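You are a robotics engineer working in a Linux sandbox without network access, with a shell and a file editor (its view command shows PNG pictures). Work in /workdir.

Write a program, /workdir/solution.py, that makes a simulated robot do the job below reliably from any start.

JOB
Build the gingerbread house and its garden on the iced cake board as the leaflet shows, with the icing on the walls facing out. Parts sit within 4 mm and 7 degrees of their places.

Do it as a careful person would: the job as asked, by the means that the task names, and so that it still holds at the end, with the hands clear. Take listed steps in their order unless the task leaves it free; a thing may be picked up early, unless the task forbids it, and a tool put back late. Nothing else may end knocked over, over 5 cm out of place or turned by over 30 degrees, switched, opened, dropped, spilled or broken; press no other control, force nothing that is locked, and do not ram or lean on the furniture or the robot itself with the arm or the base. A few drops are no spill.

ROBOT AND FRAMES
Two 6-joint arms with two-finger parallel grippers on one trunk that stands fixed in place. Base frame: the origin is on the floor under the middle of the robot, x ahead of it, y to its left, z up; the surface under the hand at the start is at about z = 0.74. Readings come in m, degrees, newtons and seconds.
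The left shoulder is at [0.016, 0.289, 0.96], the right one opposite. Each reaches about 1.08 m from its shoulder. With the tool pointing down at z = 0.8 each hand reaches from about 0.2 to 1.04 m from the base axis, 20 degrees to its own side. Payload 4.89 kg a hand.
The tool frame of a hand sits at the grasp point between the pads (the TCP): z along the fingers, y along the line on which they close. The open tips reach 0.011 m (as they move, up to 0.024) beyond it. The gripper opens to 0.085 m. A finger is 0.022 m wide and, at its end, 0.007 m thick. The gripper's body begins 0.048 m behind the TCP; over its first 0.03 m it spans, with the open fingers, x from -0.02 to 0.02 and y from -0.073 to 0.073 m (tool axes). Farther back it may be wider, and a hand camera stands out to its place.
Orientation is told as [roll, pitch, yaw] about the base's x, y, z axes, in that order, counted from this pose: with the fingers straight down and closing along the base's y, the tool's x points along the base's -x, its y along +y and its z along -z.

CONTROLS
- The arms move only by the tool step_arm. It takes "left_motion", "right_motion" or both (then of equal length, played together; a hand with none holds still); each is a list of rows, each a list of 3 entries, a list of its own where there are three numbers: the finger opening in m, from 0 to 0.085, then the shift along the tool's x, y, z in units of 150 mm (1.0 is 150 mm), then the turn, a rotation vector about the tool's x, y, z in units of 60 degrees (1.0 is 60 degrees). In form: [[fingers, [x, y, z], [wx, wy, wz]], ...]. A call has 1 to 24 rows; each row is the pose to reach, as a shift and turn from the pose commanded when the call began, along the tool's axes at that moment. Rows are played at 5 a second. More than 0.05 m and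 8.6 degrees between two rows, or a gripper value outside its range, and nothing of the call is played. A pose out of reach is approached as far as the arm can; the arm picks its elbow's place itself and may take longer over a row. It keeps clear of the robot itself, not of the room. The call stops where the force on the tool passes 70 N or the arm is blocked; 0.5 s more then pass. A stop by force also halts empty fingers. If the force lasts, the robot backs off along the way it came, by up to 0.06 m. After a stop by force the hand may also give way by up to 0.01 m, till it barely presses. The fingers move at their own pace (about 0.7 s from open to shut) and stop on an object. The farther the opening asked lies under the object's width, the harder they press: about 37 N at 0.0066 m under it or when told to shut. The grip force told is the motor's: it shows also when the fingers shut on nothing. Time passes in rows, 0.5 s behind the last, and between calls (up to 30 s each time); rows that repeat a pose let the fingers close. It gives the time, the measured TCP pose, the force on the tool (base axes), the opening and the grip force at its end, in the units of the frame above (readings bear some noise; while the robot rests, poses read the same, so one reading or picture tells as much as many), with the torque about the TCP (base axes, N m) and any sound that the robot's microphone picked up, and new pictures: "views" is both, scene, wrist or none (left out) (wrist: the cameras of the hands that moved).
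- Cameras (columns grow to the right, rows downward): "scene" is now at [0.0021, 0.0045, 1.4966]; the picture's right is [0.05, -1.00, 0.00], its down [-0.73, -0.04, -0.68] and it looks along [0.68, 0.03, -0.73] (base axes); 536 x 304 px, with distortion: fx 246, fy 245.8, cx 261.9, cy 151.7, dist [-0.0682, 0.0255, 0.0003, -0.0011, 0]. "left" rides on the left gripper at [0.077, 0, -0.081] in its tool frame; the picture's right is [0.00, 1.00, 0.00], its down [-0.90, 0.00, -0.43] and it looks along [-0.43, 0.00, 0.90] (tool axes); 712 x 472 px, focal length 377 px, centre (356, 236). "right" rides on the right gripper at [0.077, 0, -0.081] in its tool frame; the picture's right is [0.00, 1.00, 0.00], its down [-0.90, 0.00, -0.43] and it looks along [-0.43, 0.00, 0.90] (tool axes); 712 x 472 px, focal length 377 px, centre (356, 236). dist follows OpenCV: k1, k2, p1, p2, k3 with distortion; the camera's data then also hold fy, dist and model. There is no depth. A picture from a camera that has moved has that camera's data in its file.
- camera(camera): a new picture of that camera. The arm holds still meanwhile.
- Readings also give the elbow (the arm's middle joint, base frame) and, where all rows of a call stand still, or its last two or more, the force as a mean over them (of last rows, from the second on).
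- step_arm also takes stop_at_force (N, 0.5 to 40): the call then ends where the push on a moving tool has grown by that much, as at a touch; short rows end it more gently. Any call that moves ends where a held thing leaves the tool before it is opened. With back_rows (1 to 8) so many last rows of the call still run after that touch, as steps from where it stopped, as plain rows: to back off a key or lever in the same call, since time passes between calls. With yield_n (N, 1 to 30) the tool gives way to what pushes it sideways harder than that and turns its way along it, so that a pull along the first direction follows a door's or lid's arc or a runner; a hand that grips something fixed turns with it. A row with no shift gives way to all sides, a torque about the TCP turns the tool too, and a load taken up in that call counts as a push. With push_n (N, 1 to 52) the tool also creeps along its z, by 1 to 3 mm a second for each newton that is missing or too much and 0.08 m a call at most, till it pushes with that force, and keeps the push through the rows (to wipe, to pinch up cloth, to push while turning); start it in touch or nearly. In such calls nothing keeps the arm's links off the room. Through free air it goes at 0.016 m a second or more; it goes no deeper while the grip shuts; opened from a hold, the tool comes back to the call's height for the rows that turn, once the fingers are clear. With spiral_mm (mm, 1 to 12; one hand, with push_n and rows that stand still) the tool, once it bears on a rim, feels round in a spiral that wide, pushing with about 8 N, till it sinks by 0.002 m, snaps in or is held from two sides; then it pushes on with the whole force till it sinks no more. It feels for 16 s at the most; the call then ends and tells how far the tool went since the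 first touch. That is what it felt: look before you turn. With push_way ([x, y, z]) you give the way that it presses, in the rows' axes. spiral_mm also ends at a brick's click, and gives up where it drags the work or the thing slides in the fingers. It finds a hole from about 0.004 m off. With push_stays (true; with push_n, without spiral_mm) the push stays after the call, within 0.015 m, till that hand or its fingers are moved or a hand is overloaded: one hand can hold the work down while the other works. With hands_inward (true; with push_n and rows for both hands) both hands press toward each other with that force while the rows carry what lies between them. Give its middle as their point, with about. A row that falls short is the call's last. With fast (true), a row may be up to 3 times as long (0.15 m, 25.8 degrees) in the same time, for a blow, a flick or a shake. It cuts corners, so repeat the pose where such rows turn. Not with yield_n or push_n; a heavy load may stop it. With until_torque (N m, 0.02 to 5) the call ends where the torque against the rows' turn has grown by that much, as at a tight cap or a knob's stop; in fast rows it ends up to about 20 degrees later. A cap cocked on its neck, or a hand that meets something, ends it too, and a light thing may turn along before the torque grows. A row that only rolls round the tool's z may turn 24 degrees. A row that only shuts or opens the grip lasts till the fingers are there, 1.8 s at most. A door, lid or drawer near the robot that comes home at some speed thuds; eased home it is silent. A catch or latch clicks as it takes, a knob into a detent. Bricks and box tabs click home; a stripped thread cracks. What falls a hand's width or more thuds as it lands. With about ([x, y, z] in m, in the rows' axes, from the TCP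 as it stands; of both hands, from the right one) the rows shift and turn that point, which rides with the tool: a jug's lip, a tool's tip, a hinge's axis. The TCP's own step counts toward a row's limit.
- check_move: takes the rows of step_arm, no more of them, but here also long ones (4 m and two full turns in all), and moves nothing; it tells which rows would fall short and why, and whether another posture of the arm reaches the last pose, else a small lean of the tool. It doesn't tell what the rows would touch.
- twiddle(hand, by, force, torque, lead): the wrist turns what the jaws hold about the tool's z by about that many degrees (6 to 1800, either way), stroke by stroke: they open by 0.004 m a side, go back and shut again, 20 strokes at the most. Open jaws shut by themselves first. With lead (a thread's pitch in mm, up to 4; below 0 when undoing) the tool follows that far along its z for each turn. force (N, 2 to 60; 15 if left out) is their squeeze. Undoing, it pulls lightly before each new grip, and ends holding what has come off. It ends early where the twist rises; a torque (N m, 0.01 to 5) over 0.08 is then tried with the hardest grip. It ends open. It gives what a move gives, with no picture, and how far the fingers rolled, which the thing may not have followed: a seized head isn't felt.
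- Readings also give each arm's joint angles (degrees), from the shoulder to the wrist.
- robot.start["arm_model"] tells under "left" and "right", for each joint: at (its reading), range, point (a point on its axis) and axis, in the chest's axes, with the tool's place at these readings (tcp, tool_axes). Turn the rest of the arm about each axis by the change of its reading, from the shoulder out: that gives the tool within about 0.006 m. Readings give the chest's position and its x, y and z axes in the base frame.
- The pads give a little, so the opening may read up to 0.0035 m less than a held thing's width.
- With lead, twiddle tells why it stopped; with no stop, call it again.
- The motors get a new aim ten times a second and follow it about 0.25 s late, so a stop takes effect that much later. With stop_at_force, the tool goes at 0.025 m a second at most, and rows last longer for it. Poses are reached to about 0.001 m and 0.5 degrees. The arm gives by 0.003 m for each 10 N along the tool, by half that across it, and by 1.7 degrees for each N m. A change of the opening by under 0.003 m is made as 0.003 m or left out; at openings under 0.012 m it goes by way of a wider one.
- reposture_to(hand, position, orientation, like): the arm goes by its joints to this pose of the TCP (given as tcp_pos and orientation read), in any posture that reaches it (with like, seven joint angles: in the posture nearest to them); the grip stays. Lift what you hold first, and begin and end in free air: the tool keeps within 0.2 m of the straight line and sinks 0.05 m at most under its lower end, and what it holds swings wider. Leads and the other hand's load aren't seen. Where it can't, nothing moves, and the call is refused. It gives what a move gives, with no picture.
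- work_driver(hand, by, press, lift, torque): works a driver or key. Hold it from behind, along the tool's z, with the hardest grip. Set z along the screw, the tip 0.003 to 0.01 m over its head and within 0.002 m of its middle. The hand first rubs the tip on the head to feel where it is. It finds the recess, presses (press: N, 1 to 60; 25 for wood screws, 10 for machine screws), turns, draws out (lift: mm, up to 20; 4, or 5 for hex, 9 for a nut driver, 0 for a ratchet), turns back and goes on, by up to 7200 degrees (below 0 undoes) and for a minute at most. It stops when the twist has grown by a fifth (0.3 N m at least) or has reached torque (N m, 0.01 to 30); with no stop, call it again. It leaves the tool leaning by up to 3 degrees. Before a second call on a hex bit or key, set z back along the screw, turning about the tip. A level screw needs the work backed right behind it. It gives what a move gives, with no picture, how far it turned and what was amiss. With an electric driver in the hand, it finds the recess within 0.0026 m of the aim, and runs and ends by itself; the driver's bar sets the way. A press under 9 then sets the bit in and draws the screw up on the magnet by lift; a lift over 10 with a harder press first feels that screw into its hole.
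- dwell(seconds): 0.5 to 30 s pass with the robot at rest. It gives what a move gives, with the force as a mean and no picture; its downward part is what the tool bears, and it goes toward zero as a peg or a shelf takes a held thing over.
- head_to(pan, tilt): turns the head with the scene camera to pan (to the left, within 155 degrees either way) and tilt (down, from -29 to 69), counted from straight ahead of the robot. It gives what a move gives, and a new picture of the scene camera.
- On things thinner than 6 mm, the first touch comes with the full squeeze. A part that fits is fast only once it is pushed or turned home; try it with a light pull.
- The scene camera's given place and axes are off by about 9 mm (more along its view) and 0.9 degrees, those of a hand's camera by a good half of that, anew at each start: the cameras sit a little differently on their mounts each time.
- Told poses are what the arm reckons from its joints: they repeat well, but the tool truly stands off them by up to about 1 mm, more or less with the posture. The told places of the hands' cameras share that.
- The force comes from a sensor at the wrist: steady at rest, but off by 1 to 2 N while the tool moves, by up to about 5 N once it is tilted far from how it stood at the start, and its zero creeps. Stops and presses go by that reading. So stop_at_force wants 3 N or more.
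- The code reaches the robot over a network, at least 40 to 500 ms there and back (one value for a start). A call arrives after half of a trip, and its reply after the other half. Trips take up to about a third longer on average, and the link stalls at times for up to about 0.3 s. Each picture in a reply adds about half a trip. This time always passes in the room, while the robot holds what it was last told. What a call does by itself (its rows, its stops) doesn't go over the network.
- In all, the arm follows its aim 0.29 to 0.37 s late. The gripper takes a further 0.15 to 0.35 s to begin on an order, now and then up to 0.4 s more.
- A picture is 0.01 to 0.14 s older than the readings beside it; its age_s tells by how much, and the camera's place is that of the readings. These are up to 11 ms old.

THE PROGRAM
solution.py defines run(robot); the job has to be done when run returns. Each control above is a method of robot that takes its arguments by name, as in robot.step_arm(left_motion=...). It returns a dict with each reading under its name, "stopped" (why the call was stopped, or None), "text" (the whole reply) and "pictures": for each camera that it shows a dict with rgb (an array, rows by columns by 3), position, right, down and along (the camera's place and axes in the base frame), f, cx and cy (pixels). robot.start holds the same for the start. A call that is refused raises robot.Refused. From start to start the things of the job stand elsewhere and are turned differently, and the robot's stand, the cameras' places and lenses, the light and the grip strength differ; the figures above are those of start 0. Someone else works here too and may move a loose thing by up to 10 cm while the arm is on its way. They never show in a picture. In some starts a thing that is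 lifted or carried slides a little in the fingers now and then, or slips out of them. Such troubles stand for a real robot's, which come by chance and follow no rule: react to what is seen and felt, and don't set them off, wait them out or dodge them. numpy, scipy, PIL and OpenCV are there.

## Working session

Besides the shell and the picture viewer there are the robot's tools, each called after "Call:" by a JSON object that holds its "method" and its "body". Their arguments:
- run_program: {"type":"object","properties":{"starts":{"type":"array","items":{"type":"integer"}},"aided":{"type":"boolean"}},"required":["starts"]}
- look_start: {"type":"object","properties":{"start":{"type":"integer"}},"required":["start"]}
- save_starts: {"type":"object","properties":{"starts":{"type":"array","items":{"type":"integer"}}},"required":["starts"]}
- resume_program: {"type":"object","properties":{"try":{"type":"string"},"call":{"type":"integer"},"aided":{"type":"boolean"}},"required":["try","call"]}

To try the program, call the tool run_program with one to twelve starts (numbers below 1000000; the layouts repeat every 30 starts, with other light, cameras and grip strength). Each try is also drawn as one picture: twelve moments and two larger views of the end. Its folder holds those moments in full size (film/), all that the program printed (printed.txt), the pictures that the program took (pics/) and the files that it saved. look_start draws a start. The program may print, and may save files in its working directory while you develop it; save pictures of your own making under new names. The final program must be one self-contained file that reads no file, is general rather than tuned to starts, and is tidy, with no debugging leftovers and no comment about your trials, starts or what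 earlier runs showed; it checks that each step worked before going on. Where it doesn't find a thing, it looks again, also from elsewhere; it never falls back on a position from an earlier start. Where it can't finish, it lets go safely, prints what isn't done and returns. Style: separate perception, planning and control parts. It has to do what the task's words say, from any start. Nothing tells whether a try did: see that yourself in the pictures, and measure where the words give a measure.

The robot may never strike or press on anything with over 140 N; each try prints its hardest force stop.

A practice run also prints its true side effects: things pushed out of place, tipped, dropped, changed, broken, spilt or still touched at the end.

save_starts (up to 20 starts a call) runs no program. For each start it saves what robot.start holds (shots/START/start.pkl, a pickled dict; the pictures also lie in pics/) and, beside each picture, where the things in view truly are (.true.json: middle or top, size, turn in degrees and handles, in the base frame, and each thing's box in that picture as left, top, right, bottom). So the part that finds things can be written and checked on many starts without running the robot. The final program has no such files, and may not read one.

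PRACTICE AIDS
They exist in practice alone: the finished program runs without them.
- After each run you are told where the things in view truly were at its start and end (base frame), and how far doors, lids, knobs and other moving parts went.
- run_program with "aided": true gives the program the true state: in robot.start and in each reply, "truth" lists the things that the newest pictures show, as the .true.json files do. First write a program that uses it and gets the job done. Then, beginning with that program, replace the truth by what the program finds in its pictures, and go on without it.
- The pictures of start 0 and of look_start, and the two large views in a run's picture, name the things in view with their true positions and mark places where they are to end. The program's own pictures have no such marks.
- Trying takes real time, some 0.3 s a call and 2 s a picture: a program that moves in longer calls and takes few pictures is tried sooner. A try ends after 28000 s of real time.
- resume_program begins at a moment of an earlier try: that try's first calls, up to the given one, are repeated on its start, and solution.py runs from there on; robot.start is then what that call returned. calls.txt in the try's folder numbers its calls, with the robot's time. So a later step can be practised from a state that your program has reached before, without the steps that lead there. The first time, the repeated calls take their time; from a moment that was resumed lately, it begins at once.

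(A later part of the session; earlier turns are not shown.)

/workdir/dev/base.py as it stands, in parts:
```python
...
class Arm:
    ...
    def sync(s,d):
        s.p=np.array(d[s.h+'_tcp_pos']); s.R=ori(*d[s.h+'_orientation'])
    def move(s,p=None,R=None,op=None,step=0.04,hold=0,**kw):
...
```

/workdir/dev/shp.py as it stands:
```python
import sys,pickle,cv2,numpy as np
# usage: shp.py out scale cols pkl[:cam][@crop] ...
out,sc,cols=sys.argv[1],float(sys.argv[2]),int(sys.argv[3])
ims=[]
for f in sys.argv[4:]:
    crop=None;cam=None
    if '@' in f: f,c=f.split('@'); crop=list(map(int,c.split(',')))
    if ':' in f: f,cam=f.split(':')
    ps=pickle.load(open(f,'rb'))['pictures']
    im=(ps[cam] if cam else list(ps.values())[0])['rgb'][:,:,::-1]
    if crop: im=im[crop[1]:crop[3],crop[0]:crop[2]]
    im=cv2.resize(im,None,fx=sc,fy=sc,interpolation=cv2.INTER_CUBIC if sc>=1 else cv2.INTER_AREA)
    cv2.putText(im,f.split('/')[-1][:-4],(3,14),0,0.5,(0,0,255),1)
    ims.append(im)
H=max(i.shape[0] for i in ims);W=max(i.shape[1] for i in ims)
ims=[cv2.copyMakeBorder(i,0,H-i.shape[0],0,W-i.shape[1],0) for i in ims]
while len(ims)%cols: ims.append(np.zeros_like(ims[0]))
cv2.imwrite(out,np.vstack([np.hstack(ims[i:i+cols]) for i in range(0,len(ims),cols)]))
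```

Call:
{"method": "run_program", "body": {"starts": [1,2,3,4], "aided": true}}

```text
start 1: the program ran to its end; ended at 187 s after 108 calls; force stops 0; side effects: house fence broken; picture: runs/009_start1/film.png
truly, at the start (base frame, m): iced cake board middle [0.711, 0.103, 0.752], turned -2.0 degrees; side wall middle [0.678, 0.405, 0.781], turned -90.0 degrees; side wall middle [0.728, 0.405, 0.781], turned -90.0 degrees; door gable middle [0.788, 0.405, 0.799], turned -90.0 degrees; window gable middle [0.848, 0.405, 0.799], turned -90.0 degrees; roof panel middle [0.605, 0.405, 0.761], turned -90.0 degrees; roof panel middle [0.659, -0.205, 0.761], turned 83.0 degrees; chocolate ridge bar middle [0.788, 0.282, 0.763], turned 110.0 degrees; gumdrop middle [0.745, -0.28, 0.777], turned -90.0 degrees; gumdrop middle [0.745, -0.13, 0.777], turned -90.0 degrees; gumdrop middle [0.745, -0.23, 0.777], turned -90.0 degrees; wafer chimney middle [0.745, -0.18, 0.785], turned -90.0 degrees; swirl lollipop middle [0.746, -0.33, 0.794], turned -90.0 degrees; low tree half middle [0.81, -0.145, 0.78], turned -90.0 degrees; tall tree half middle [0.86, -0.145, 0.789], turned -90.0 degrees; low tree half middle [0.81, -0.23, 0.78], turned -90.0 degrees
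truly, at the end (base frame, m): iced cake board middle [0.711, 0.103, 0.752], turned -2.0 degrees; side wall middle [0.677, 0.405, 0.781], turned -90.0 degrees; side wall middle [0.728, 0.405, 0.781], turned -90.0 degrees; door gable middle [0.787, 0.405, 0.799], turned -90.0 degrees; window gable middle [0.848, 0.405, 0.799], turned -90.0 degrees; roof panel middle [0.605, 0.405, 0.761], turned -90.0 degrees; roof panel middle [0.659, -0.205, 0.761], turned 83.0 degrees; chocolate ridge bar middle [0.788, 0.282, 0.763], turned 110.0 degrees; gumdrop middle [0.745, -0.28, 0.777], turned -90.0 degrees; gumdrop middle [0.745, -0.13, 0.777], turned -90.0 degrees; gumdrop middle [0.745, -0.23, 0.777], turned -90.0 degrees; wafer chimney middle [0.746, -0.18, 0.785], turned -90.0 degrees; swirl lollipop middle [0.745, -0.331, 0.794], turned -90.0 degrees; low tree half middle [0.81, -0.145, 0.78], turned -90.0 degrees; tall tree half middle [0.86, -0.145, 0.789], turned -90.0 degrees; low tree half middle [0.81, -0.23, 0.78], turned -90.0 degrees
shut ('0.0/26.1', '0.0/25.9')
door 20 6.5 6.8/3.8 6.8/3.0 6.8/2.8 6.8/3.1    fence 20 6.5 6.8/3.4 6.8/3.6 6.8/3.0 6.8/3.8
door 13 6.2 6.8/3.1 6.8/3.0 6.8/2.9 6.8/3.3    fence 13 6.2 6.8/3.7 6.8/3.3 6.8/3.3 6.8/2.9
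door 20 6.2 6.8/2.7 6.8/2.9 6.8/3.1 6.8/2.6    fence 20 6.2 6.8/3.1 6.8/3.6 6.8/2.8 6.8/3.2
door 13 5.9 6.8/3.6 6.8/2.4 6.8/3.2 6.8/3.1    fence 13 5.9 6.8/3.7 6.8/3.4 6.8/3.5 6.8/3.5
door 20 5.9 6.8/2.9 6.8/3.1 6.8/3.1 6.8/3.6    fence 20 5.9 6.8/3.4 6.8/3.6 6.8/3.2 6.8/3.7
door 13 5.6 6.5/26.1 5.9/27.5 5.9/27.6    fence 13 5.6 8.7/9.4crash 4.7/0.0 5.6/0.0
window 14 6.5 6.8/2.8 6.8/3.6 6.8/3.5    lolli 14 8 8.1/1.6 8.1/1.5 8.1/1.1
window 14 6.2 6.8/4.2 6.8/4.4 6.8/4.2    lolli 14 7.6 8.1/0.6 8.1/0.0 8.1/0.0
window 14 5.9 6.8/3.5 6.8/3.8 6.8/3.7    lolli 14 7.3 8.1/0.0 8.4/0.1 7.7/3.1
window 14 5.6 6.8/3.9 6.8/3.6 6.8/3.6    lolli 14 7 8.1/0.7 8.1/0.8 7.7/1.3
wall 14 6.2 6.8/3.9 6.8/4.6 7.1/0.1    chim 30 20 20.8/2.8 20.8/1.1 20.8/2.4
wall 14 5.9 5.6/25.2 6.5/0.8 6.5/0.1    chim 30 19.6 20.8/2.9 20.8/2.3 20.8/3.2
wall 14 5.6 5.9/3.6 6.5/0.8 6.5/0.1    chim 30 19.2 20.8/3.6 20.8/3.3 20.8/3.1

start 2: the program ran to its end; ended at 169 s after 108 calls; force stops 0; side effects: house fence broken; picture: runs/009_start2/film.png
truly, at the start (base frame, m): iced cake board middle [0.503, 0.032, 0.752], turned -89.0 degrees; side wall middle [0.481, 0.373, 0.781], turned -87.0 degrees; side wall middle [0.531, 0.376, 0.781], turned -87.0 degrees; door gable middle [0.591, 0.38, 0.799], turned -87.0 degrees; window gable middle [0.651, 0.383, 0.799], turned -87.0 degrees; roof panel middle [0.409, 0.369, 0.761], turned -87.0 degrees; roof panel middle [0.472, -0.349, 0.761], turned -87.0 degrees; chocolate ridge bar middle [0.586, 0.262, 0.763], turned -62.0 degrees; gumdrop middle [0.545, -0.33, 0.777], turned -90.0 degrees; gumdrop middle [0.545, -0.18, 0.777], turned -90.0 degrees; gumdrop middle [0.545, -0.28, 0.777], turned -90.0 degrees; wafer chimney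 middle [0.545, -0.23, 0.785], turned -90.0 degrees; swirl lollipop middle [0.546, -0.38, 0.794], turned -90.0 degrees; low tree half middle [0.61, -0.195, 0.78], turned -90.0 degrees; tall tree half middle [0.66, -0.195, 0.789], turned -90.0 degrees; low tree half middle [0.61, -0.28, 0.78], turned -90.0 degrees
truly, at the end (base frame, m): iced cake board middle [0.503, 0.032, 0.752], turned -89.0 degrees; side wall middle [0.481, 0.373, 0.781], turned -87.0 degrees; side wall middle [0.531, 0.376, 0.781], turned -87.0 degrees; door gable middle [0.591, 0.38, 0.799], turned -87.0 degrees; window gable middle [0.651, 0.383, 0.799], turned -87.0 degrees; roof panel middle [0.409, 0.369, 0.761], turned -87.0 degrees; roof panel middle [0.472, -0.349, 0.761], turned -87.0 degrees; chocolate ridge bar middle [0.586, 0.262, 0.763], turned -62.0 degrees; gumdrop middle [0.545, -0.33, 0.777], turned -90.0 degrees; gumdrop middle [0.545, -0.18, 0.777], turned -90.0 degrees; gumdrop middle [0.545, -0.28, 0.777], turned -90.0 degrees; wafer chimney middle [0.546, -0.23, 0.785], turned -90.0 degrees; swirl lollipop middle [0.546, -0.38, 0.794], turned -90.0 degrees; low tree half middle [0.61, -0.195, 0.78], turned -90.0 degrees; tall tree half middle [0.66, -0.195, 0.789], turned -90.0 degrees; low tree half middle [0.61, -0.28, 0.78], turned -90.0 degrees
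shut ('0.0/26.6', '0.0/18.2')
door 20 6.5 6.8/3.0 6.8/2.9 6.8/3.7 6.8/3.3    fence 20 6.5 6.8/3.6 6.8/3.4 6.8/3.7 6.8/3.6
door 13 6.2 6.8/3.5 6.8/3.0 6.8/3.3 6.8/3.0    fence 13 6.2 6.8/3.3 6.8/3.5 6.8/3.4 6.8/3.2
door 20 6.2 6.8/3.6 6.8/3.4 6.8/3.4 6.8/3.3    fence 20 6.2 6.8/3.4 6.8/3.4 6.8/3.9 6.8/3.6
door 13 5.9 6.1/26.4 6.5/0.7 6.5/0.0 6.5/3.2    fence 13 5.9 6.8/3.6 6.8/3.5 6.8/3.1 6.8/3.2
door 20 5.9 6.5/0.2 6.5/3.7 6.5/0.2 6.5/4.0    fence 20 5.9 6.8/3.6 6.8/3.5 6.8/3.6 6.8/3.6
door 13 5.6 6.5/0.0 6.5/4.1 6.5/0.0    fence 13 5.6 9.7/17.5crash 5.8/0.2 5.0/0.0
window 14 6.5 7.2/0.1 6.8/1.8 6.8/3.2    lolli 14 8 8.6/0.0 7.9/1.6 7.9/1.4
window 14 6.2 6.8/3.6 6.8/3.5 6.8/3.9    lolli 14 7.6 7.9/0.3 8.3/0.1 7.6/3.9
window 14 5.9 6.8/4.0 6.8/3.8 6.8/4.0    lolli 14 7.3 7.9/2.1 7.9/0.8 7.9/0.5
window 14 5.6 6.8/4.0 6.8/4.1 6.8/4.0    lolli 14 7 7.6/4.5 7.9/2.3 7.9/1.2
wall 14 6.2 6.8/3.1 7.2/0.0 6.8/0.7    chim 30 20 20.9/1.9 20.9/0.4 20.9/2.5
wall 14 5.9 6.8/3.0 6.8/4.4 6.8/4.7    chim 30 19.6 20.9/2.9 20.9/2.9 20.9/3.2
wall 14 5.6 6.8/4.8 6.8/4.5 6.8/4.7    chim 30 19.2 20.9/2.3 20.9/3.4 20.9/3.0

start 3: the program ran to its end; ended at 152 s after 108 calls; force stops 0; side effects: house fence broken; picture: runs/009_start3/film.png
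truly, at the start (base frame, m): iced cake board middle [0.687, -0.085, 0.752], turned 90.0 degrees; side wall middle [0.623, 0.286, 0.781], turned -93.0 degrees; side wall middle [0.673, 0.284, 0.781], turned -93.0 degrees; door gable middle [0.733, 0.281, 0.799], turned -93.0 degrees; window gable middle [0.793, 0.278, 0.799], turned -93.0 degrees; roof panel middle [0.55, 0.29, 0.761], turned -93.0 degrees; roof panel middle [0.596, -0.435, 0.761], turned -176.0 degrees; chocolate ridge bar middle [0.567, 0.158, 0.763], turned -62.0 degrees; gumdrop middle [0.695, -0.43, 0.777], turned -90.0 degrees; gumdrop middle [0.695, -0.28, 0.777], turned -90.0 degrees; gumdrop middle [0.695, -0.38, 0.777], turned -90.0 degrees; wafer chimney middle [0.695, -0.33, 0.785], turned -90.0 degrees; swirl lollipop middle [0.696, -0.48, 0.794], turned -90.0 degrees; low tree half middle [0.76, -0.295, 0.78], turned -90.0 degrees; tall tree half middle [0.81, -0.295, 0.789], turned -90.0 degrees; low tree half middle [0.76, -0.38, 0.78], turned -90.0 degrees
truly, at the end (base frame, m): iced cake board middle [0.687, -0.085, 0.752], turned 90.0 degrees; side wall middle [0.623, 0.286, 0.781], turned -93.0 degrees; side wall middle [0.673, 0.284, 0.781], turned -93.0 degrees; door gable middle [0.733, 0.281, 0.799], turned -93.0 degrees; window gable middle [0.793, 0.278, 0.799], turned -93.0 degrees; roof panel middle [0.55, 0.29, 0.761], turned -93.0 degrees; roof panel middle [0.596, -0.435, 0.761], turned -176.0 degrees; chocolate ridge bar middle [0.567, 0.158, 0.763], turned -62.0 degrees; gumdrop middle [0.695, -0.43, 0.777], turned -90.0 degrees; gumdrop middle [0.695, -0.28, 0.777], turned -90.0 degrees; gumdrop middle [0.695, -0.38, 0.777], turned -90.0 degrees; wafer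 chimney middle [0.695, -0.33, 0.785], turned -90.0 degrees; swirl lollipop middle [0.696, -0.481, 0.794], turned -90.0 degrees; low tree half middle [0.76, -0.295, 0.78], turned -90.0 degrees; tall tree half middle [0.81, -0.295, 0.789], turned -90.0 degrees; low tree half middle [0.76, -0.38, 0.78], turned -90.0 degrees
shut ('0.0/32.0', '0.0/34.8')
door 20 6.5 7.2/0.7 6.8/2.9 6.8/4.4 6.8/4.6    fence 20 6.5 6.8/3.8 6.8/4.2 6.8/3.8 6.8/4.4
door 13 6.2 6.8/5.1 6.8/4.9 6.8/5.2 6.8/4.6    fence 13 6.2 6.8/4.2 6.8/4.4 6.8/4.2 6.8/4.2
door 20 6.2 6.8/5.3 6.8/5.0 6.8/4.6 6.8/5.2    fence 20 6.2 6.8/4.2 6.8/4.2 6.8/4.0 6.8/4.4
door 13 5.9 6.8/5.9 6.8/5.0 6.8/5.5 6.8/5.4    fence 13 5.9 6.8/4.5 6.8/4.1 6.8/4.8 6.8/4.2
door 20 5.9 6.8/5.2 6.8/5.1 6.8/5.5 6.8/5.4    fence 20 5.9 6.8/3.8 6.8/3.9 6.8/4.4 6.8/4.7
door 13 5.6 6.8/5.2 6.8/5.6 6.8/5.9    fence 13 5.6 13.6/43.0crash 6.4/0.3 4.8/0.0
window 14 6.5 7.2/0.0 7.2/0.2 6.8/2.7    lolli 14 8 8.0/1.5 8.0/0.6 8.0/0.2
window 14 6.2 6.8/4.2 6.8/4.8 6.8/5.7    lolli 14 7.6 8.0/0.0 8.0/0.1 8.0/0.0
window 14 5.9 6.8/5.6 6.8/5.6 6.8/5.2    lolli 14 7.3 7.6/4.1 8.0/2.5 8.0/1.5
window 14 5.6 6.8/5.8 6.8/5.1 6.8/5.2    lolli 14 7 8.0/0.8 8.0/0.8 6.8/24.7
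wall 14 6.2 6.8/4.4 7.2/0.5 6.8/2.5    chim 30 20 20.8/1.2 20.8/0.7 20.8/3.0
wall 14 5.9 6.8/4.4 6.8/5.6 5.6/33.0    chim 30 19.6 20.8/4.0 20.8/3.9 20.8/3.9
wall 14 5.6 6.0/0.6 6.4/0.1 6.4/0.0    chim 30 19.2 20.8/4.4 20.8/4.0 20.8/3.8

start 4: the program ran to its end; ended at 172 s after 108 calls; force stops 0; side effects: house fence broken; picture: runs/009_start4/film.png
truly, at the start (base frame, m): iced cake board middle [0.694, 0.028, 0.752], turned 0.0 degrees; side wall middle [0.632, 0.382, 0.781], turned -90.0 degrees; side wall middle [0.682, 0.382, 0.781], turned -90.0 degrees; door gable middle [0.742, 0.382, 0.799], turned -90.0 degrees; window gable middle [0.802, 0.381, 0.799], turned -90.0 degrees; roof panel middle [0.553, 0.48, 0.761], turned 77.0 degrees; roof panel middle [0.59, -0.28, 0.761], turned -90.0 degrees; chocolate ridge bar middle [0.699, 0.271, 0.763], turned -91.0 degrees; gumdrop middle [0.695, -0.33, 0.777], turned -90.0 degrees; gumdrop middle [0.695, -0.18, 0.777], turned -90.0 degrees; gumdrop middle [0.695, -0.28, 0.777], turned -90.0 degrees; wafer chimney middle [0.695, -0.23, 0.785], turned -90.0 degrees; swirl lollipop middle [0.696, -0.38, 0.794], turned -90.0 degrees; low tree half middle [0.76, -0.195, 0.78], turned -90.0 degrees; tall tree half middle [0.81, -0.195, 0.789], turned -90.0 degrees; low tree half middle [0.76, -0.28, 0.78], turned -90.0 degrees
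truly, at the end (base frame, m): iced cake board middle [0.694, 0.028, 0.752], turned 0.0 degrees; side wall middle [0.632, 0.382, 0.781], turned -90.0 degrees; side wall middle [0.682, 0.382, 0.781], turned -90.0 degrees; door gable middle [0.742, 0.382, 0.799], turned -90.0 degrees; window gable middle [0.802, 0.381, 0.799], turned -90.0 degrees; roof panel middle [0.554, 0.48, 0.761], turned 77.0 degrees; roof panel middle [0.59, -0.28, 0.761], turned -90.0 degrees; chocolate ridge bar middle [0.699, 0.271, 0.763], turned -91.0 degrees; gumdrop middle [0.695, -0.33, 0.777], turned -90.0 degrees; gumdrop middle [0.695, -0.18, 0.777], turned -90.0 degrees; gumdrop middle [0.695, -0.28, 0.777], turned -90.0 degrees; wafer chimney middle [0.695, -0.23, 0.785], turned -90.0 degrees; swirl lollipop middle [0.695, -0.379, 0.794], turned -90.0 degrees; low tree half middle [0.76, -0.195, 0.78], turned -90.0 degrees; tall tree half middle [0.81, -0.195, 0.789], turned -90.0 degrees; low tree half middle [0.76, -0.28, 0.78], turned -90.0 degrees
shut ('0.0/33.5', '0.0/34.8')
door 20 6.5 7.2/0.1 6.7/2.7 6.7/4.2 6.7/3.6    fence 20 6.5 6.7/3.5 6.7/3.9 6.7/4.4 6.7/4.4
door 13 6.2 6.7/4.3 6.7/4.1 6.7/4.4 6.7/4.1    fence 13 6.2 6.7/4.3 6.7/4.1 6.7/4.7 6.7/4.5
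door 20 6.2 6.7/4.0 6.7/4.5 6.7/4.3 6.7/4.3    fence 20 6.2 6.7/4.8 6.7/3.7 6.7/4.0 6.7/4.0
door 13 5.9 5.3/33.2 6.0/0.1 6.0/0.0 6.0/0.0    fence 13 5.9 7.7/26.7crash 6.7/0.0 5.5/0.0 5.5/0.1
door 20 5.9 6.0/0.0 6.0/0.0 6.5/0.0 6.7/0.1    fence 20 5.9 4.8/0.0 6.0/0.0 6.0/0.1 6.0/0.1
door 13 5.6 5.5/1.7 6.0/0.0 6.0/0.0    fence 13 5.6 6.5/0.0 4.8/0.0 5.5/0.0
window 14 6.5 6.7/3.1 6.7/4.1 6.7/4.8    lolli 14 8 7.9/1.2 7.9/1.4 7.9/0.5
window 14 6.2 6.7/5.1 6.7/5.6 6.7/5.1    lolli 14 7.6 7.9/0.3 7.9/0.1 7.9/0.1
window 14 5.9 6.7/5.6 6.7/5.6 6.7/5.7    lolli 14 7.3 7.7/4.8 7.7/3.6 7.9/1.4
window 14 5.6 6.7/5.5 6.7/4.7 6.7/5.1    lolli 14 7 7.9/1.2 7.9/0.9 7.2/25.6
wall 14 6.2 6.7/4.5 7.2/0.5 6.7/2.7    chim 30 20 20.9/1.6 20.9/0.6 20.9/2.8
wall 14 5.9 6.7/4.6 6.7/5.6 5.5/33.1    chim 30 19.6 20.9/3.3 20.9/3.5 20.9/3.9
wall 14 5.6 6.0/0.4 6.5/0.1 6.5/0.1    chim 30 19.2 20.9/4.5 20.9/4.0 20.9/4.5
```

```bash
cd /workdir; python3 dev/shp.py v/a.png 2 2 runs/*_start[1234]/leaf.pkl@130,60,580,340
```

```text
Traceback (most recent call last):
  File "/workdir/dev/shp.py", line 9, in <module>
    ps=pickle.load(open(f,'rb'))['pictures']
                   ~~~~^^^^^^^^
FileNotFoundError: [Errno 2] No such file or directory: 'runs/*_start[1234]/leaf.pkl'
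```

View /workdir/v/a.png

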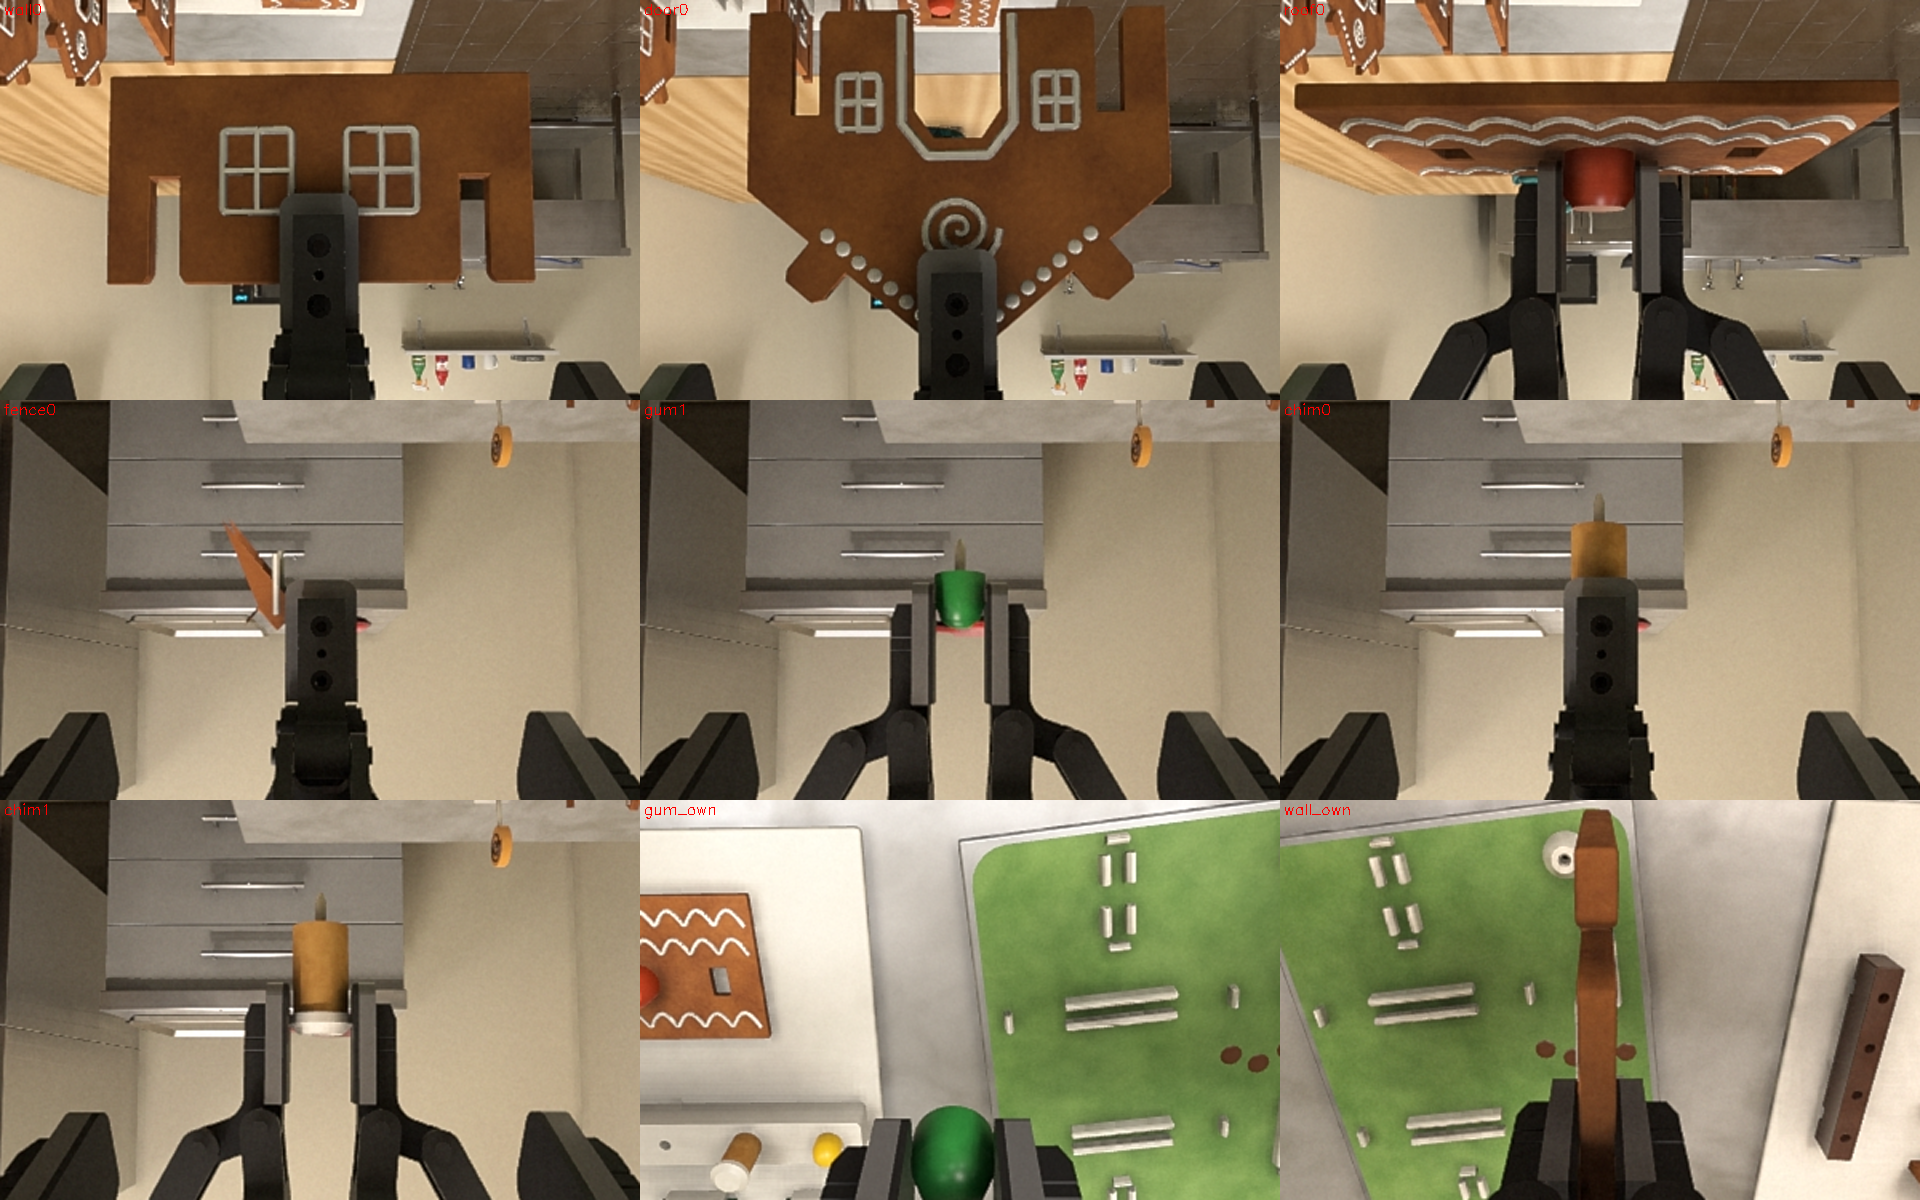

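```bash
cd /workdir && rm v/*.png; python3 dev/shp.py v/a.png 1.7 2 runs/009_start{1,2,3,4}/leaf.pkl@130,100,580,380
```

```text
(no output)
```

View /workdir/v/a.png

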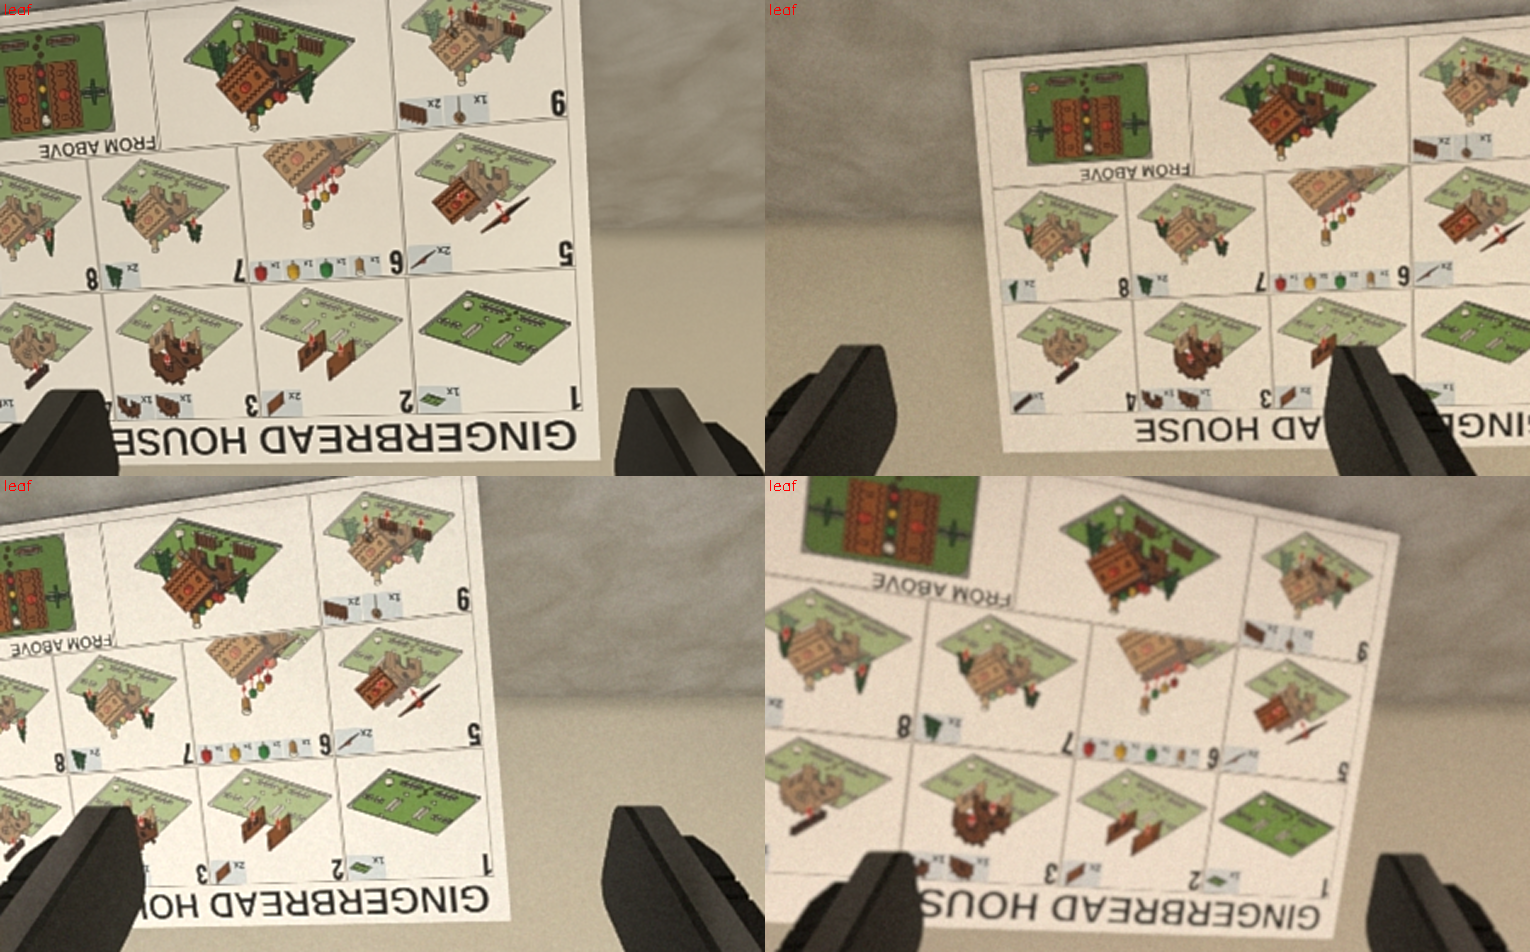

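```bash
cd /workdir && mkdir -p src && cat > dev/ortho0.py <<'E'
import pickle,cv2,numpy as np,sys
from scipy.spatial.transform import Rotation as Rot
from scipy.optimize import least_squares
# calibration of start 0 from the four path dots and the lawn outline
def cam(p):
    T=np.eye(4); R=np.array([p['right'],p['down'],p['along']]).T; u,_,v=np.linalg.svd(R); T[:3,:3]=u@v; T[:3,3]=p['position']; return T
def tw(x):
    T=np.eye(4); T[:3,:3]=Rot.from_rotvec(x[3:]).as_matrix(); T[:3,3]=x[:3]; return T
def proj(T,p,X):
    q=(X-T[:3,3])@T[:3,:3]; return q[:,:2]/q[:,2:]*p['f']+[p['cx']-0.5,p['cy']-0.5]
V=[]
for h,n in (('L',15),('R',9)):
    for k in range(n):
        p=list(pickle.load(open(f'runs/005_start0/b{h}{k}.pkl','rb'))['pictures'].values())[0]; V.append((h,p))
def board(x): return tw(np.array([x[0],x[1],x[2],0,0,x[3]]))
x=np.r_[0.659,0.027,0.748,np.radians(-173),0.145,0.105,np.zeros(12)]
def pts(x):
    a,b=x[4:6]; P=[];N=[]
    for s in (-1,1):
        for t in np.linspace(-.115,.115,24): P.append([t,s*b,0]);N.append([0,s,0])
        for t in np.linspace(-.08,.08,17): P.append([s*a,t,0]);N.append([s,0,0])
    B=board(x); return np.array(P)@B[:3,:3].T+B[:3,3],np.array(N)@B[:3,:3].T
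def C(x,h,p): return cam(p)@tw(x[6:12] if h=='L' else x[12:18])
for W in (30,20,10,4,3):
    obs=[]
    P,N=pts(x)
    for h,p in V:
        T=C(x,h,p); u=proj(T,p,P); t=proj(T,p,P+np.cross(N,[0,0,1])*1e-4)-u; n=t[:,::-1]*[1,-1]; n/=np.linalg.norm(n,axis=1)[:,None]
        n*=np.sign(((proj(T,p,P+N*1e-4)-u)*n).sum(1))[:,None]
        im=p['rgb'].astype(np.float32); s=np.arange(-W-4,W+4.1,.25)
        q=(u[:,None]+s[None,:,None]*n[:,None]).astype(np.float32)
        pr=cv2.remap(im,q[...,0],q[...,1],cv2.INTER_LINEAR)
        g=(pr[...,1]-pr[...,2])/(pr[...,1]+pr[...,2]+20)>0.14; g&=pr[...,1]>pr[...,0]; wh=(~g)&(pr.min(2)>90)
        d=np.zeros(g.shape); d[:,2:-2]=pr[:,4:,2]-pr[:,:-4,2]
        ok=np.roll(g,10,1)&np.roll(g,15,1)&np.roll(wh,-10,1)&np.roll(wh,-15,1); ok[:,:16]=0; ok[:,-16:]=0
        j=(d*ok).argmax(1); good=(d*ok).max(1)>10
        obs.append((good,n,u+s[j][:,None]*n))
    def res(x):
        P,_=pts(x)
        return np.concatenate([((proj(C(x,h,p),p,P)-m)*n).sum(1)[g] for (h,p),(g,n,m) in zip(V,obs)])
    r=least_squares(res,x,loss='cauchy',f_scale=W/6,x_scale=0.001); x=r.x
    print(W,len(r.fun),np.median(abs(r.fun)),np.round(x[:6],4),np.degrees(x[3]))
print(np.round(x[6:]*1000,1))
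pickle.dump({'left':tw(x[6:12]),'right':tw(x[12:]),'board':board(x)},open('dev/cal0.pkl','wb'))
E
python3 dev/ortho0.py
```

```text
30 1292 0.584899139163183 [ 0.6584  0.0264  0.748  -3.028   0.1449  0.1047] -173.49322715014813
20 1286 0.5354679653372868 [ 0.6584  0.0264  0.7481 -3.0277  0.1449  0.1048] -173.4772477732827
10 1282 0.4970501261642098 [ 0.6585  0.0264  0.7481 -3.0277  0.145   0.1048] -173.47442988812443
4 1260 0.3733850303060686 [ 0.6588  0.0265  0.7483 -3.0276  0.145   0.1049] -173.47074570504216
3 1245 0.3313240548440555 [ 0.6589  0.0265  0.7482 -3.0277  0.145   0.1049] -173.47257931966814
[  0.9   6.   -8.6   1.7  -2.2   2.8   2.9  -0.1   7.5  -1.  -10.2   8.8]
```

```bash
cd /workdir && cat > dev/rect.py <<'E'
import pickle,cv2,numpy as np,sys
from scipy.spatial.transform import Rotation as Rot
cal=pickle.load(open('dev/cal0.pkl','rb'))
def cam(p):
    T=np.eye(4); R=np.array([p['right'],p['down'],p['along']]).T; u,_,v=np.linalg.svd(R); T[:3,:3]=u@v; T[:3,3]=p['position']; return T
def rect(f,O,U,V,ur,vr,sc,grid=10):
    h,p=list(pickle.load(open(f,'rb'))['pictures'].items())[0]; T=cam(p)@cal[h]
    u,v=np.meshgrid(np.arange(ur[0],ur[1],1/sc),np.arange(vr[1],vr[0],-1/sc))
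    X=O+u[...,None]*U/1000+v[...,None]*V/1000
    q=(X-T[:3,3])@T[:3,:3]; q=(q[...,:2]/q[...,2:]*p['f']+[p['cx']-.5,p['cy']-.5]).astype(np.float32)
    im=cv2.remap(p['rgb'][:,:,::-1].copy(),q[...,0],q[...,1],cv2.INTER_CUBIC)
    im=(255*(im/255.)**0.7).astype(np.uint8); o=im.copy()
    for a in range(int(np.ceil(ur[0]/grid))*grid,int(ur[1]),grid):
        x=int(round((a-ur[0])*sc)); cv2.line(o,(x,0),(x,9999),(255,255,0),1)
    for b in range(int(np.ceil(vr[0]/grid))*grid,int(vr[1]),grid):
        y=int(round((vr[1]-b)*sc)); cv2.line(o,(0,y),(9999,y),(255,255,0),1)
    im=cv2.addWeighted(im,.6,o,.4,0)
    for a in range(int(np.ceil(ur[0]/grid))*grid,int(ur[1]),grid): cv2.putText(im,str(a),(int((a-ur[0])*sc)+1,10),0,.35,(0,0,255),1)
    for b in range(int(np.ceil(vr[0]/grid))*grid,int(vr[1]),grid): cv2.putText(im,str(b),(0,int((vr[1]-b)*sc)-1),0,.35,(0,0,255),1)
    return im
def held(f,h,base,off,ur,vr,sc):
    o=pickle.load(open(f,'rb')); P=np.array(o[h+'_tcp_pos']); s=1 if h=='left' else -1
    return rect(f,P+[0,-s*off/1000,-base/1000],np.array([1.,0,0]),np.array([0,0,1.]),ur,vr,sc)
def pack(rows):
    R=[]
    for r in rows:
        H=max(i.shape[0] for i in r); R.append(np.hstack([cv2.copyMakeBorder(i,0,H-i.shape[0],0,4,0) for i in r]))
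    W=max(i.shape[1] for i in R); return np.vstack([cv2.copyMakeBorder(i,0,4,0,W-i.shape[1],0) for i in R])
if __name__=='__main__':
    A='runs/006_start0/';B='runs/007_start0/'
    cv2.imwrite('v/a.png',pack([[held(A+'wall0.pkl','left',61,3.5,(-68,68),(-4,68),7),held(A+'door0.pkl','left',96,3.5,(-68,68),(-4,102),7)],[held(A+'ridge0.pkl','left',36,8,(-70,70),(-4,32),7),held(A+'roof0.pkl','left',33,68,(-60,60),(-4,32),7)]]))
    F='runs/005_start0/rR1.pkl'
    cv2.imwrite('v/b.png',pack([[held(A+'low0.pkl','right',62,3.5,(-30,30),(-4,82),7),held(A+'tall0.pkl','right',79,3.5,(-30,30),(-4,82),7),held(A+'lolli0.pkl','right',80,0,(-20,20),(-4,86),7),held(B+'gum1.pkl','right',39,0,(-15,15),(-4,34),10),held(B+'chim1.pkl','right',54,0,(-15,15),(-4,50),10)],
      [rect(F,np.array([0.7565,-0.365,0.75]),np.array([0,1.,0]),np.array([0,0,1.]),(-35,35),(-4,50),7),rect(F,np.array([0.7565,-0.28,0.75]),np.array([0,1.,0]),np.array([0,0,1.]),(-30,30),(-4,70),7),rect(F,np.array([0.8065,-0.28,0.75]),np.array([0,1.,0]),np.array([0,0,1.]),(-30,30),(20,90),7),held(B+'roof0.pkl','left',33,0,(-20,20),(-4,32),10)]]))
E
python3 dev/rect.py
```

```text
(no output)
```

View /workdir/v/a.png

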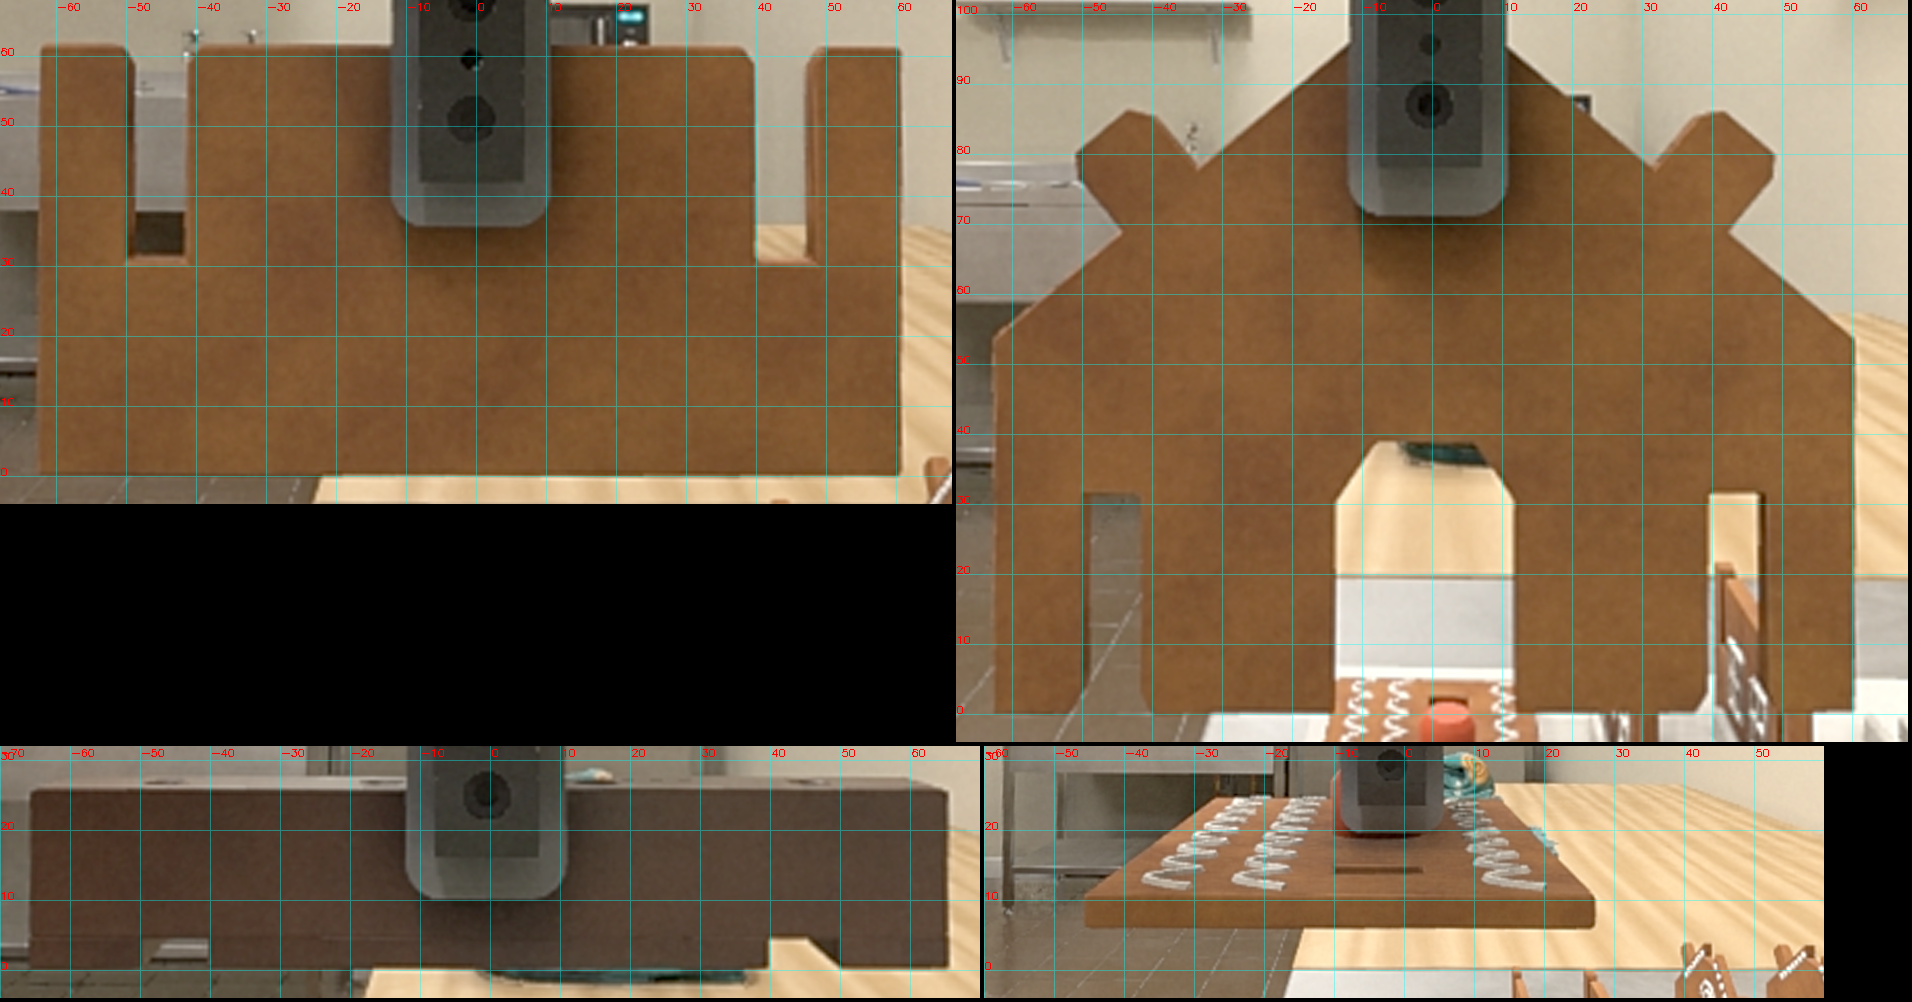

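View /workdir/v/b.png

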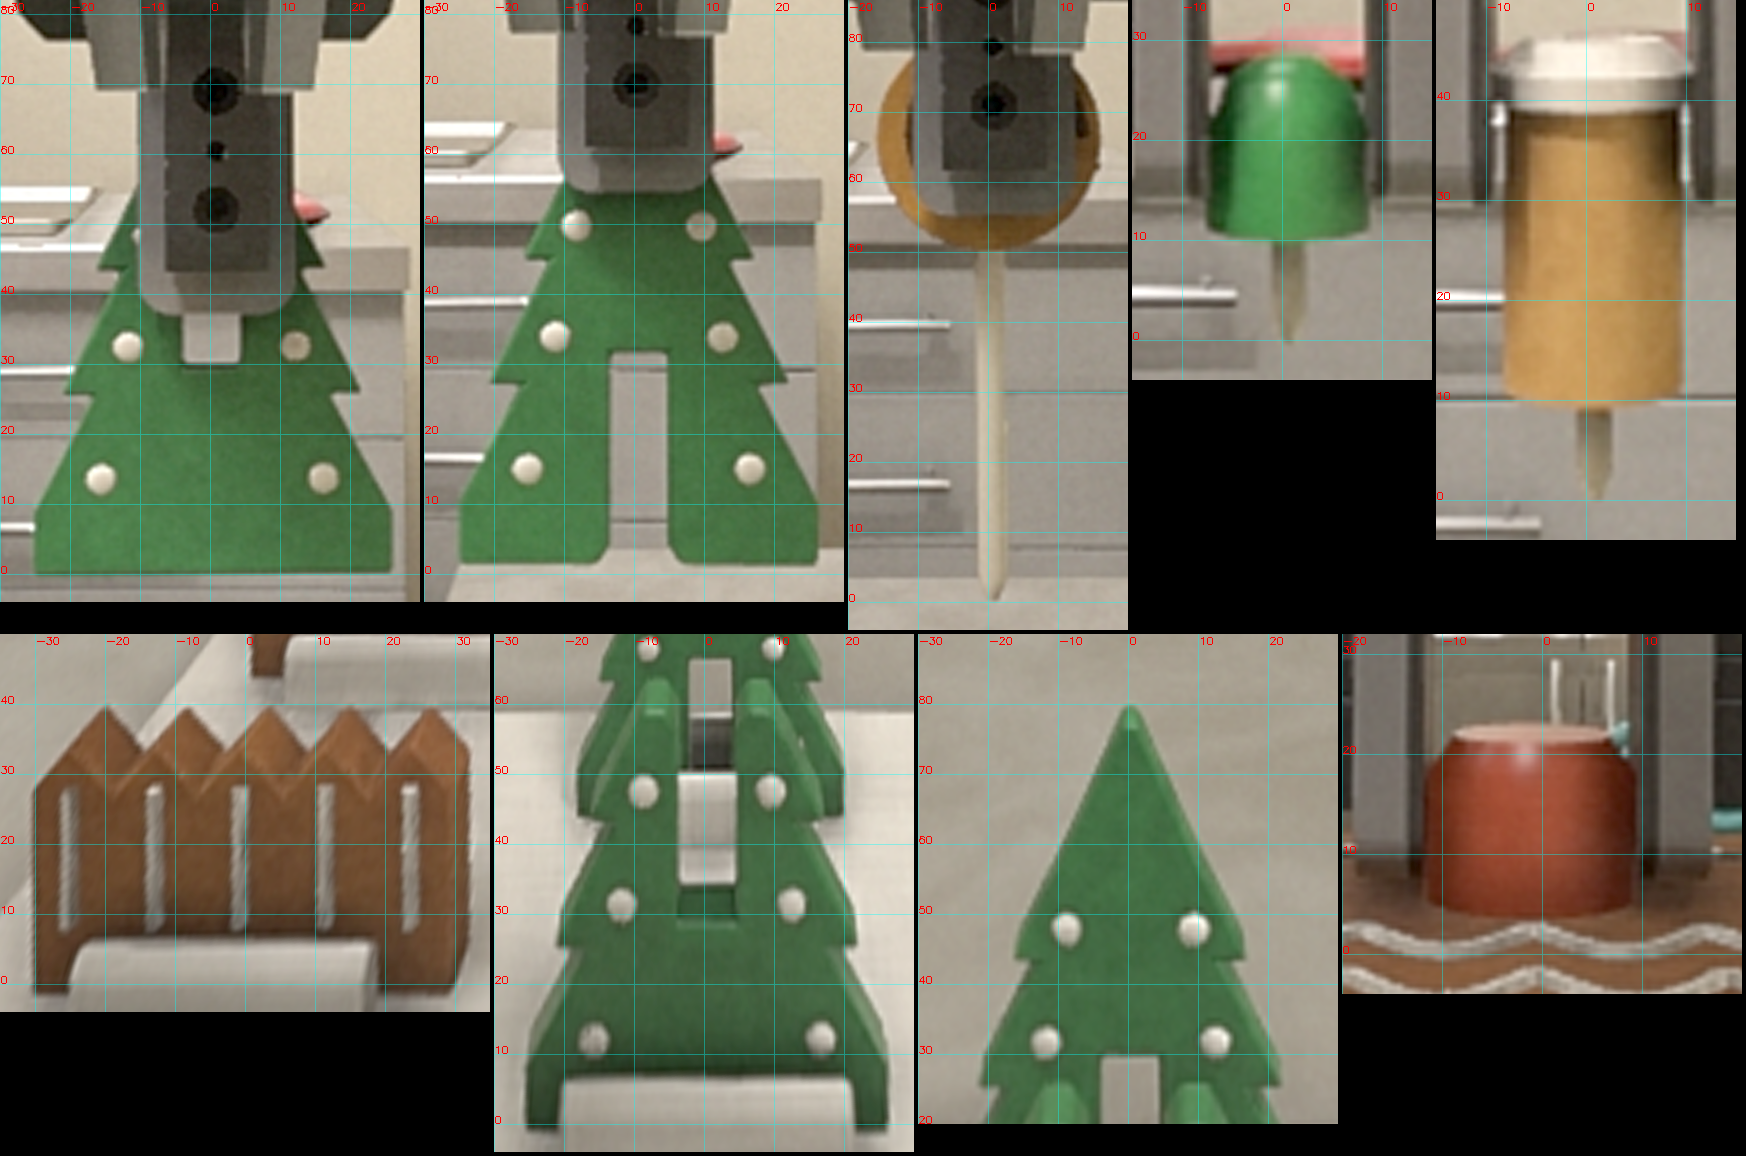

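```bash
cd /workdir && cat > dev/r2.py <<'E'
import sys; sys.path.insert(0,'dev')
from rect import *
B=cal['board']; X,Y,Z=B[:3,0],B[:3,1],B[:3,2]; O=B[:3,3]
A='runs/005_start0/'
c,s=np.cos(np.radians(-93)),np.sin(np.radians(-93)); U=np.array([c,s,0]);V=np.array([-s,c,0])
cv2.imwrite('v/a.png',pack([[rect(A+'bL9.pkl',O,X,Y,(-15,150),(-110,-25),6),rect(A+'bL10.pkl',O,X,Y,(25,150),(-15,100),6)],
 [rect(A+'rR5.pkl',np.array([.59,-.28,.756]),np.array([0,-1.,0]),np.array([1.,0,0]),(-72,72),(-47,47),6),rect(A+'rL1.pkl',np.array([.803,.376,.75])-V*.0035,U,Z,(-30,30),(70,110),8),rect(A+'rL5.pkl',np.array([.652,.259,.776]),V,U,(-5,70),(-12,12),7)]]))
for f in ('bL9','bL10'):
    p=list(pickle.load(open(A+f+'.pkl','rb'))['pictures'].values())[0]; print(np.linalg.inv(B)@(cam(p)@cal['left'])[:,3])
E
python3 dev/r2.py
```

```text
[ 0.10190126 -0.06146028  0.14799113  1.        ]
[0.11427152 0.03788367 0.14769079 1.        ]
```

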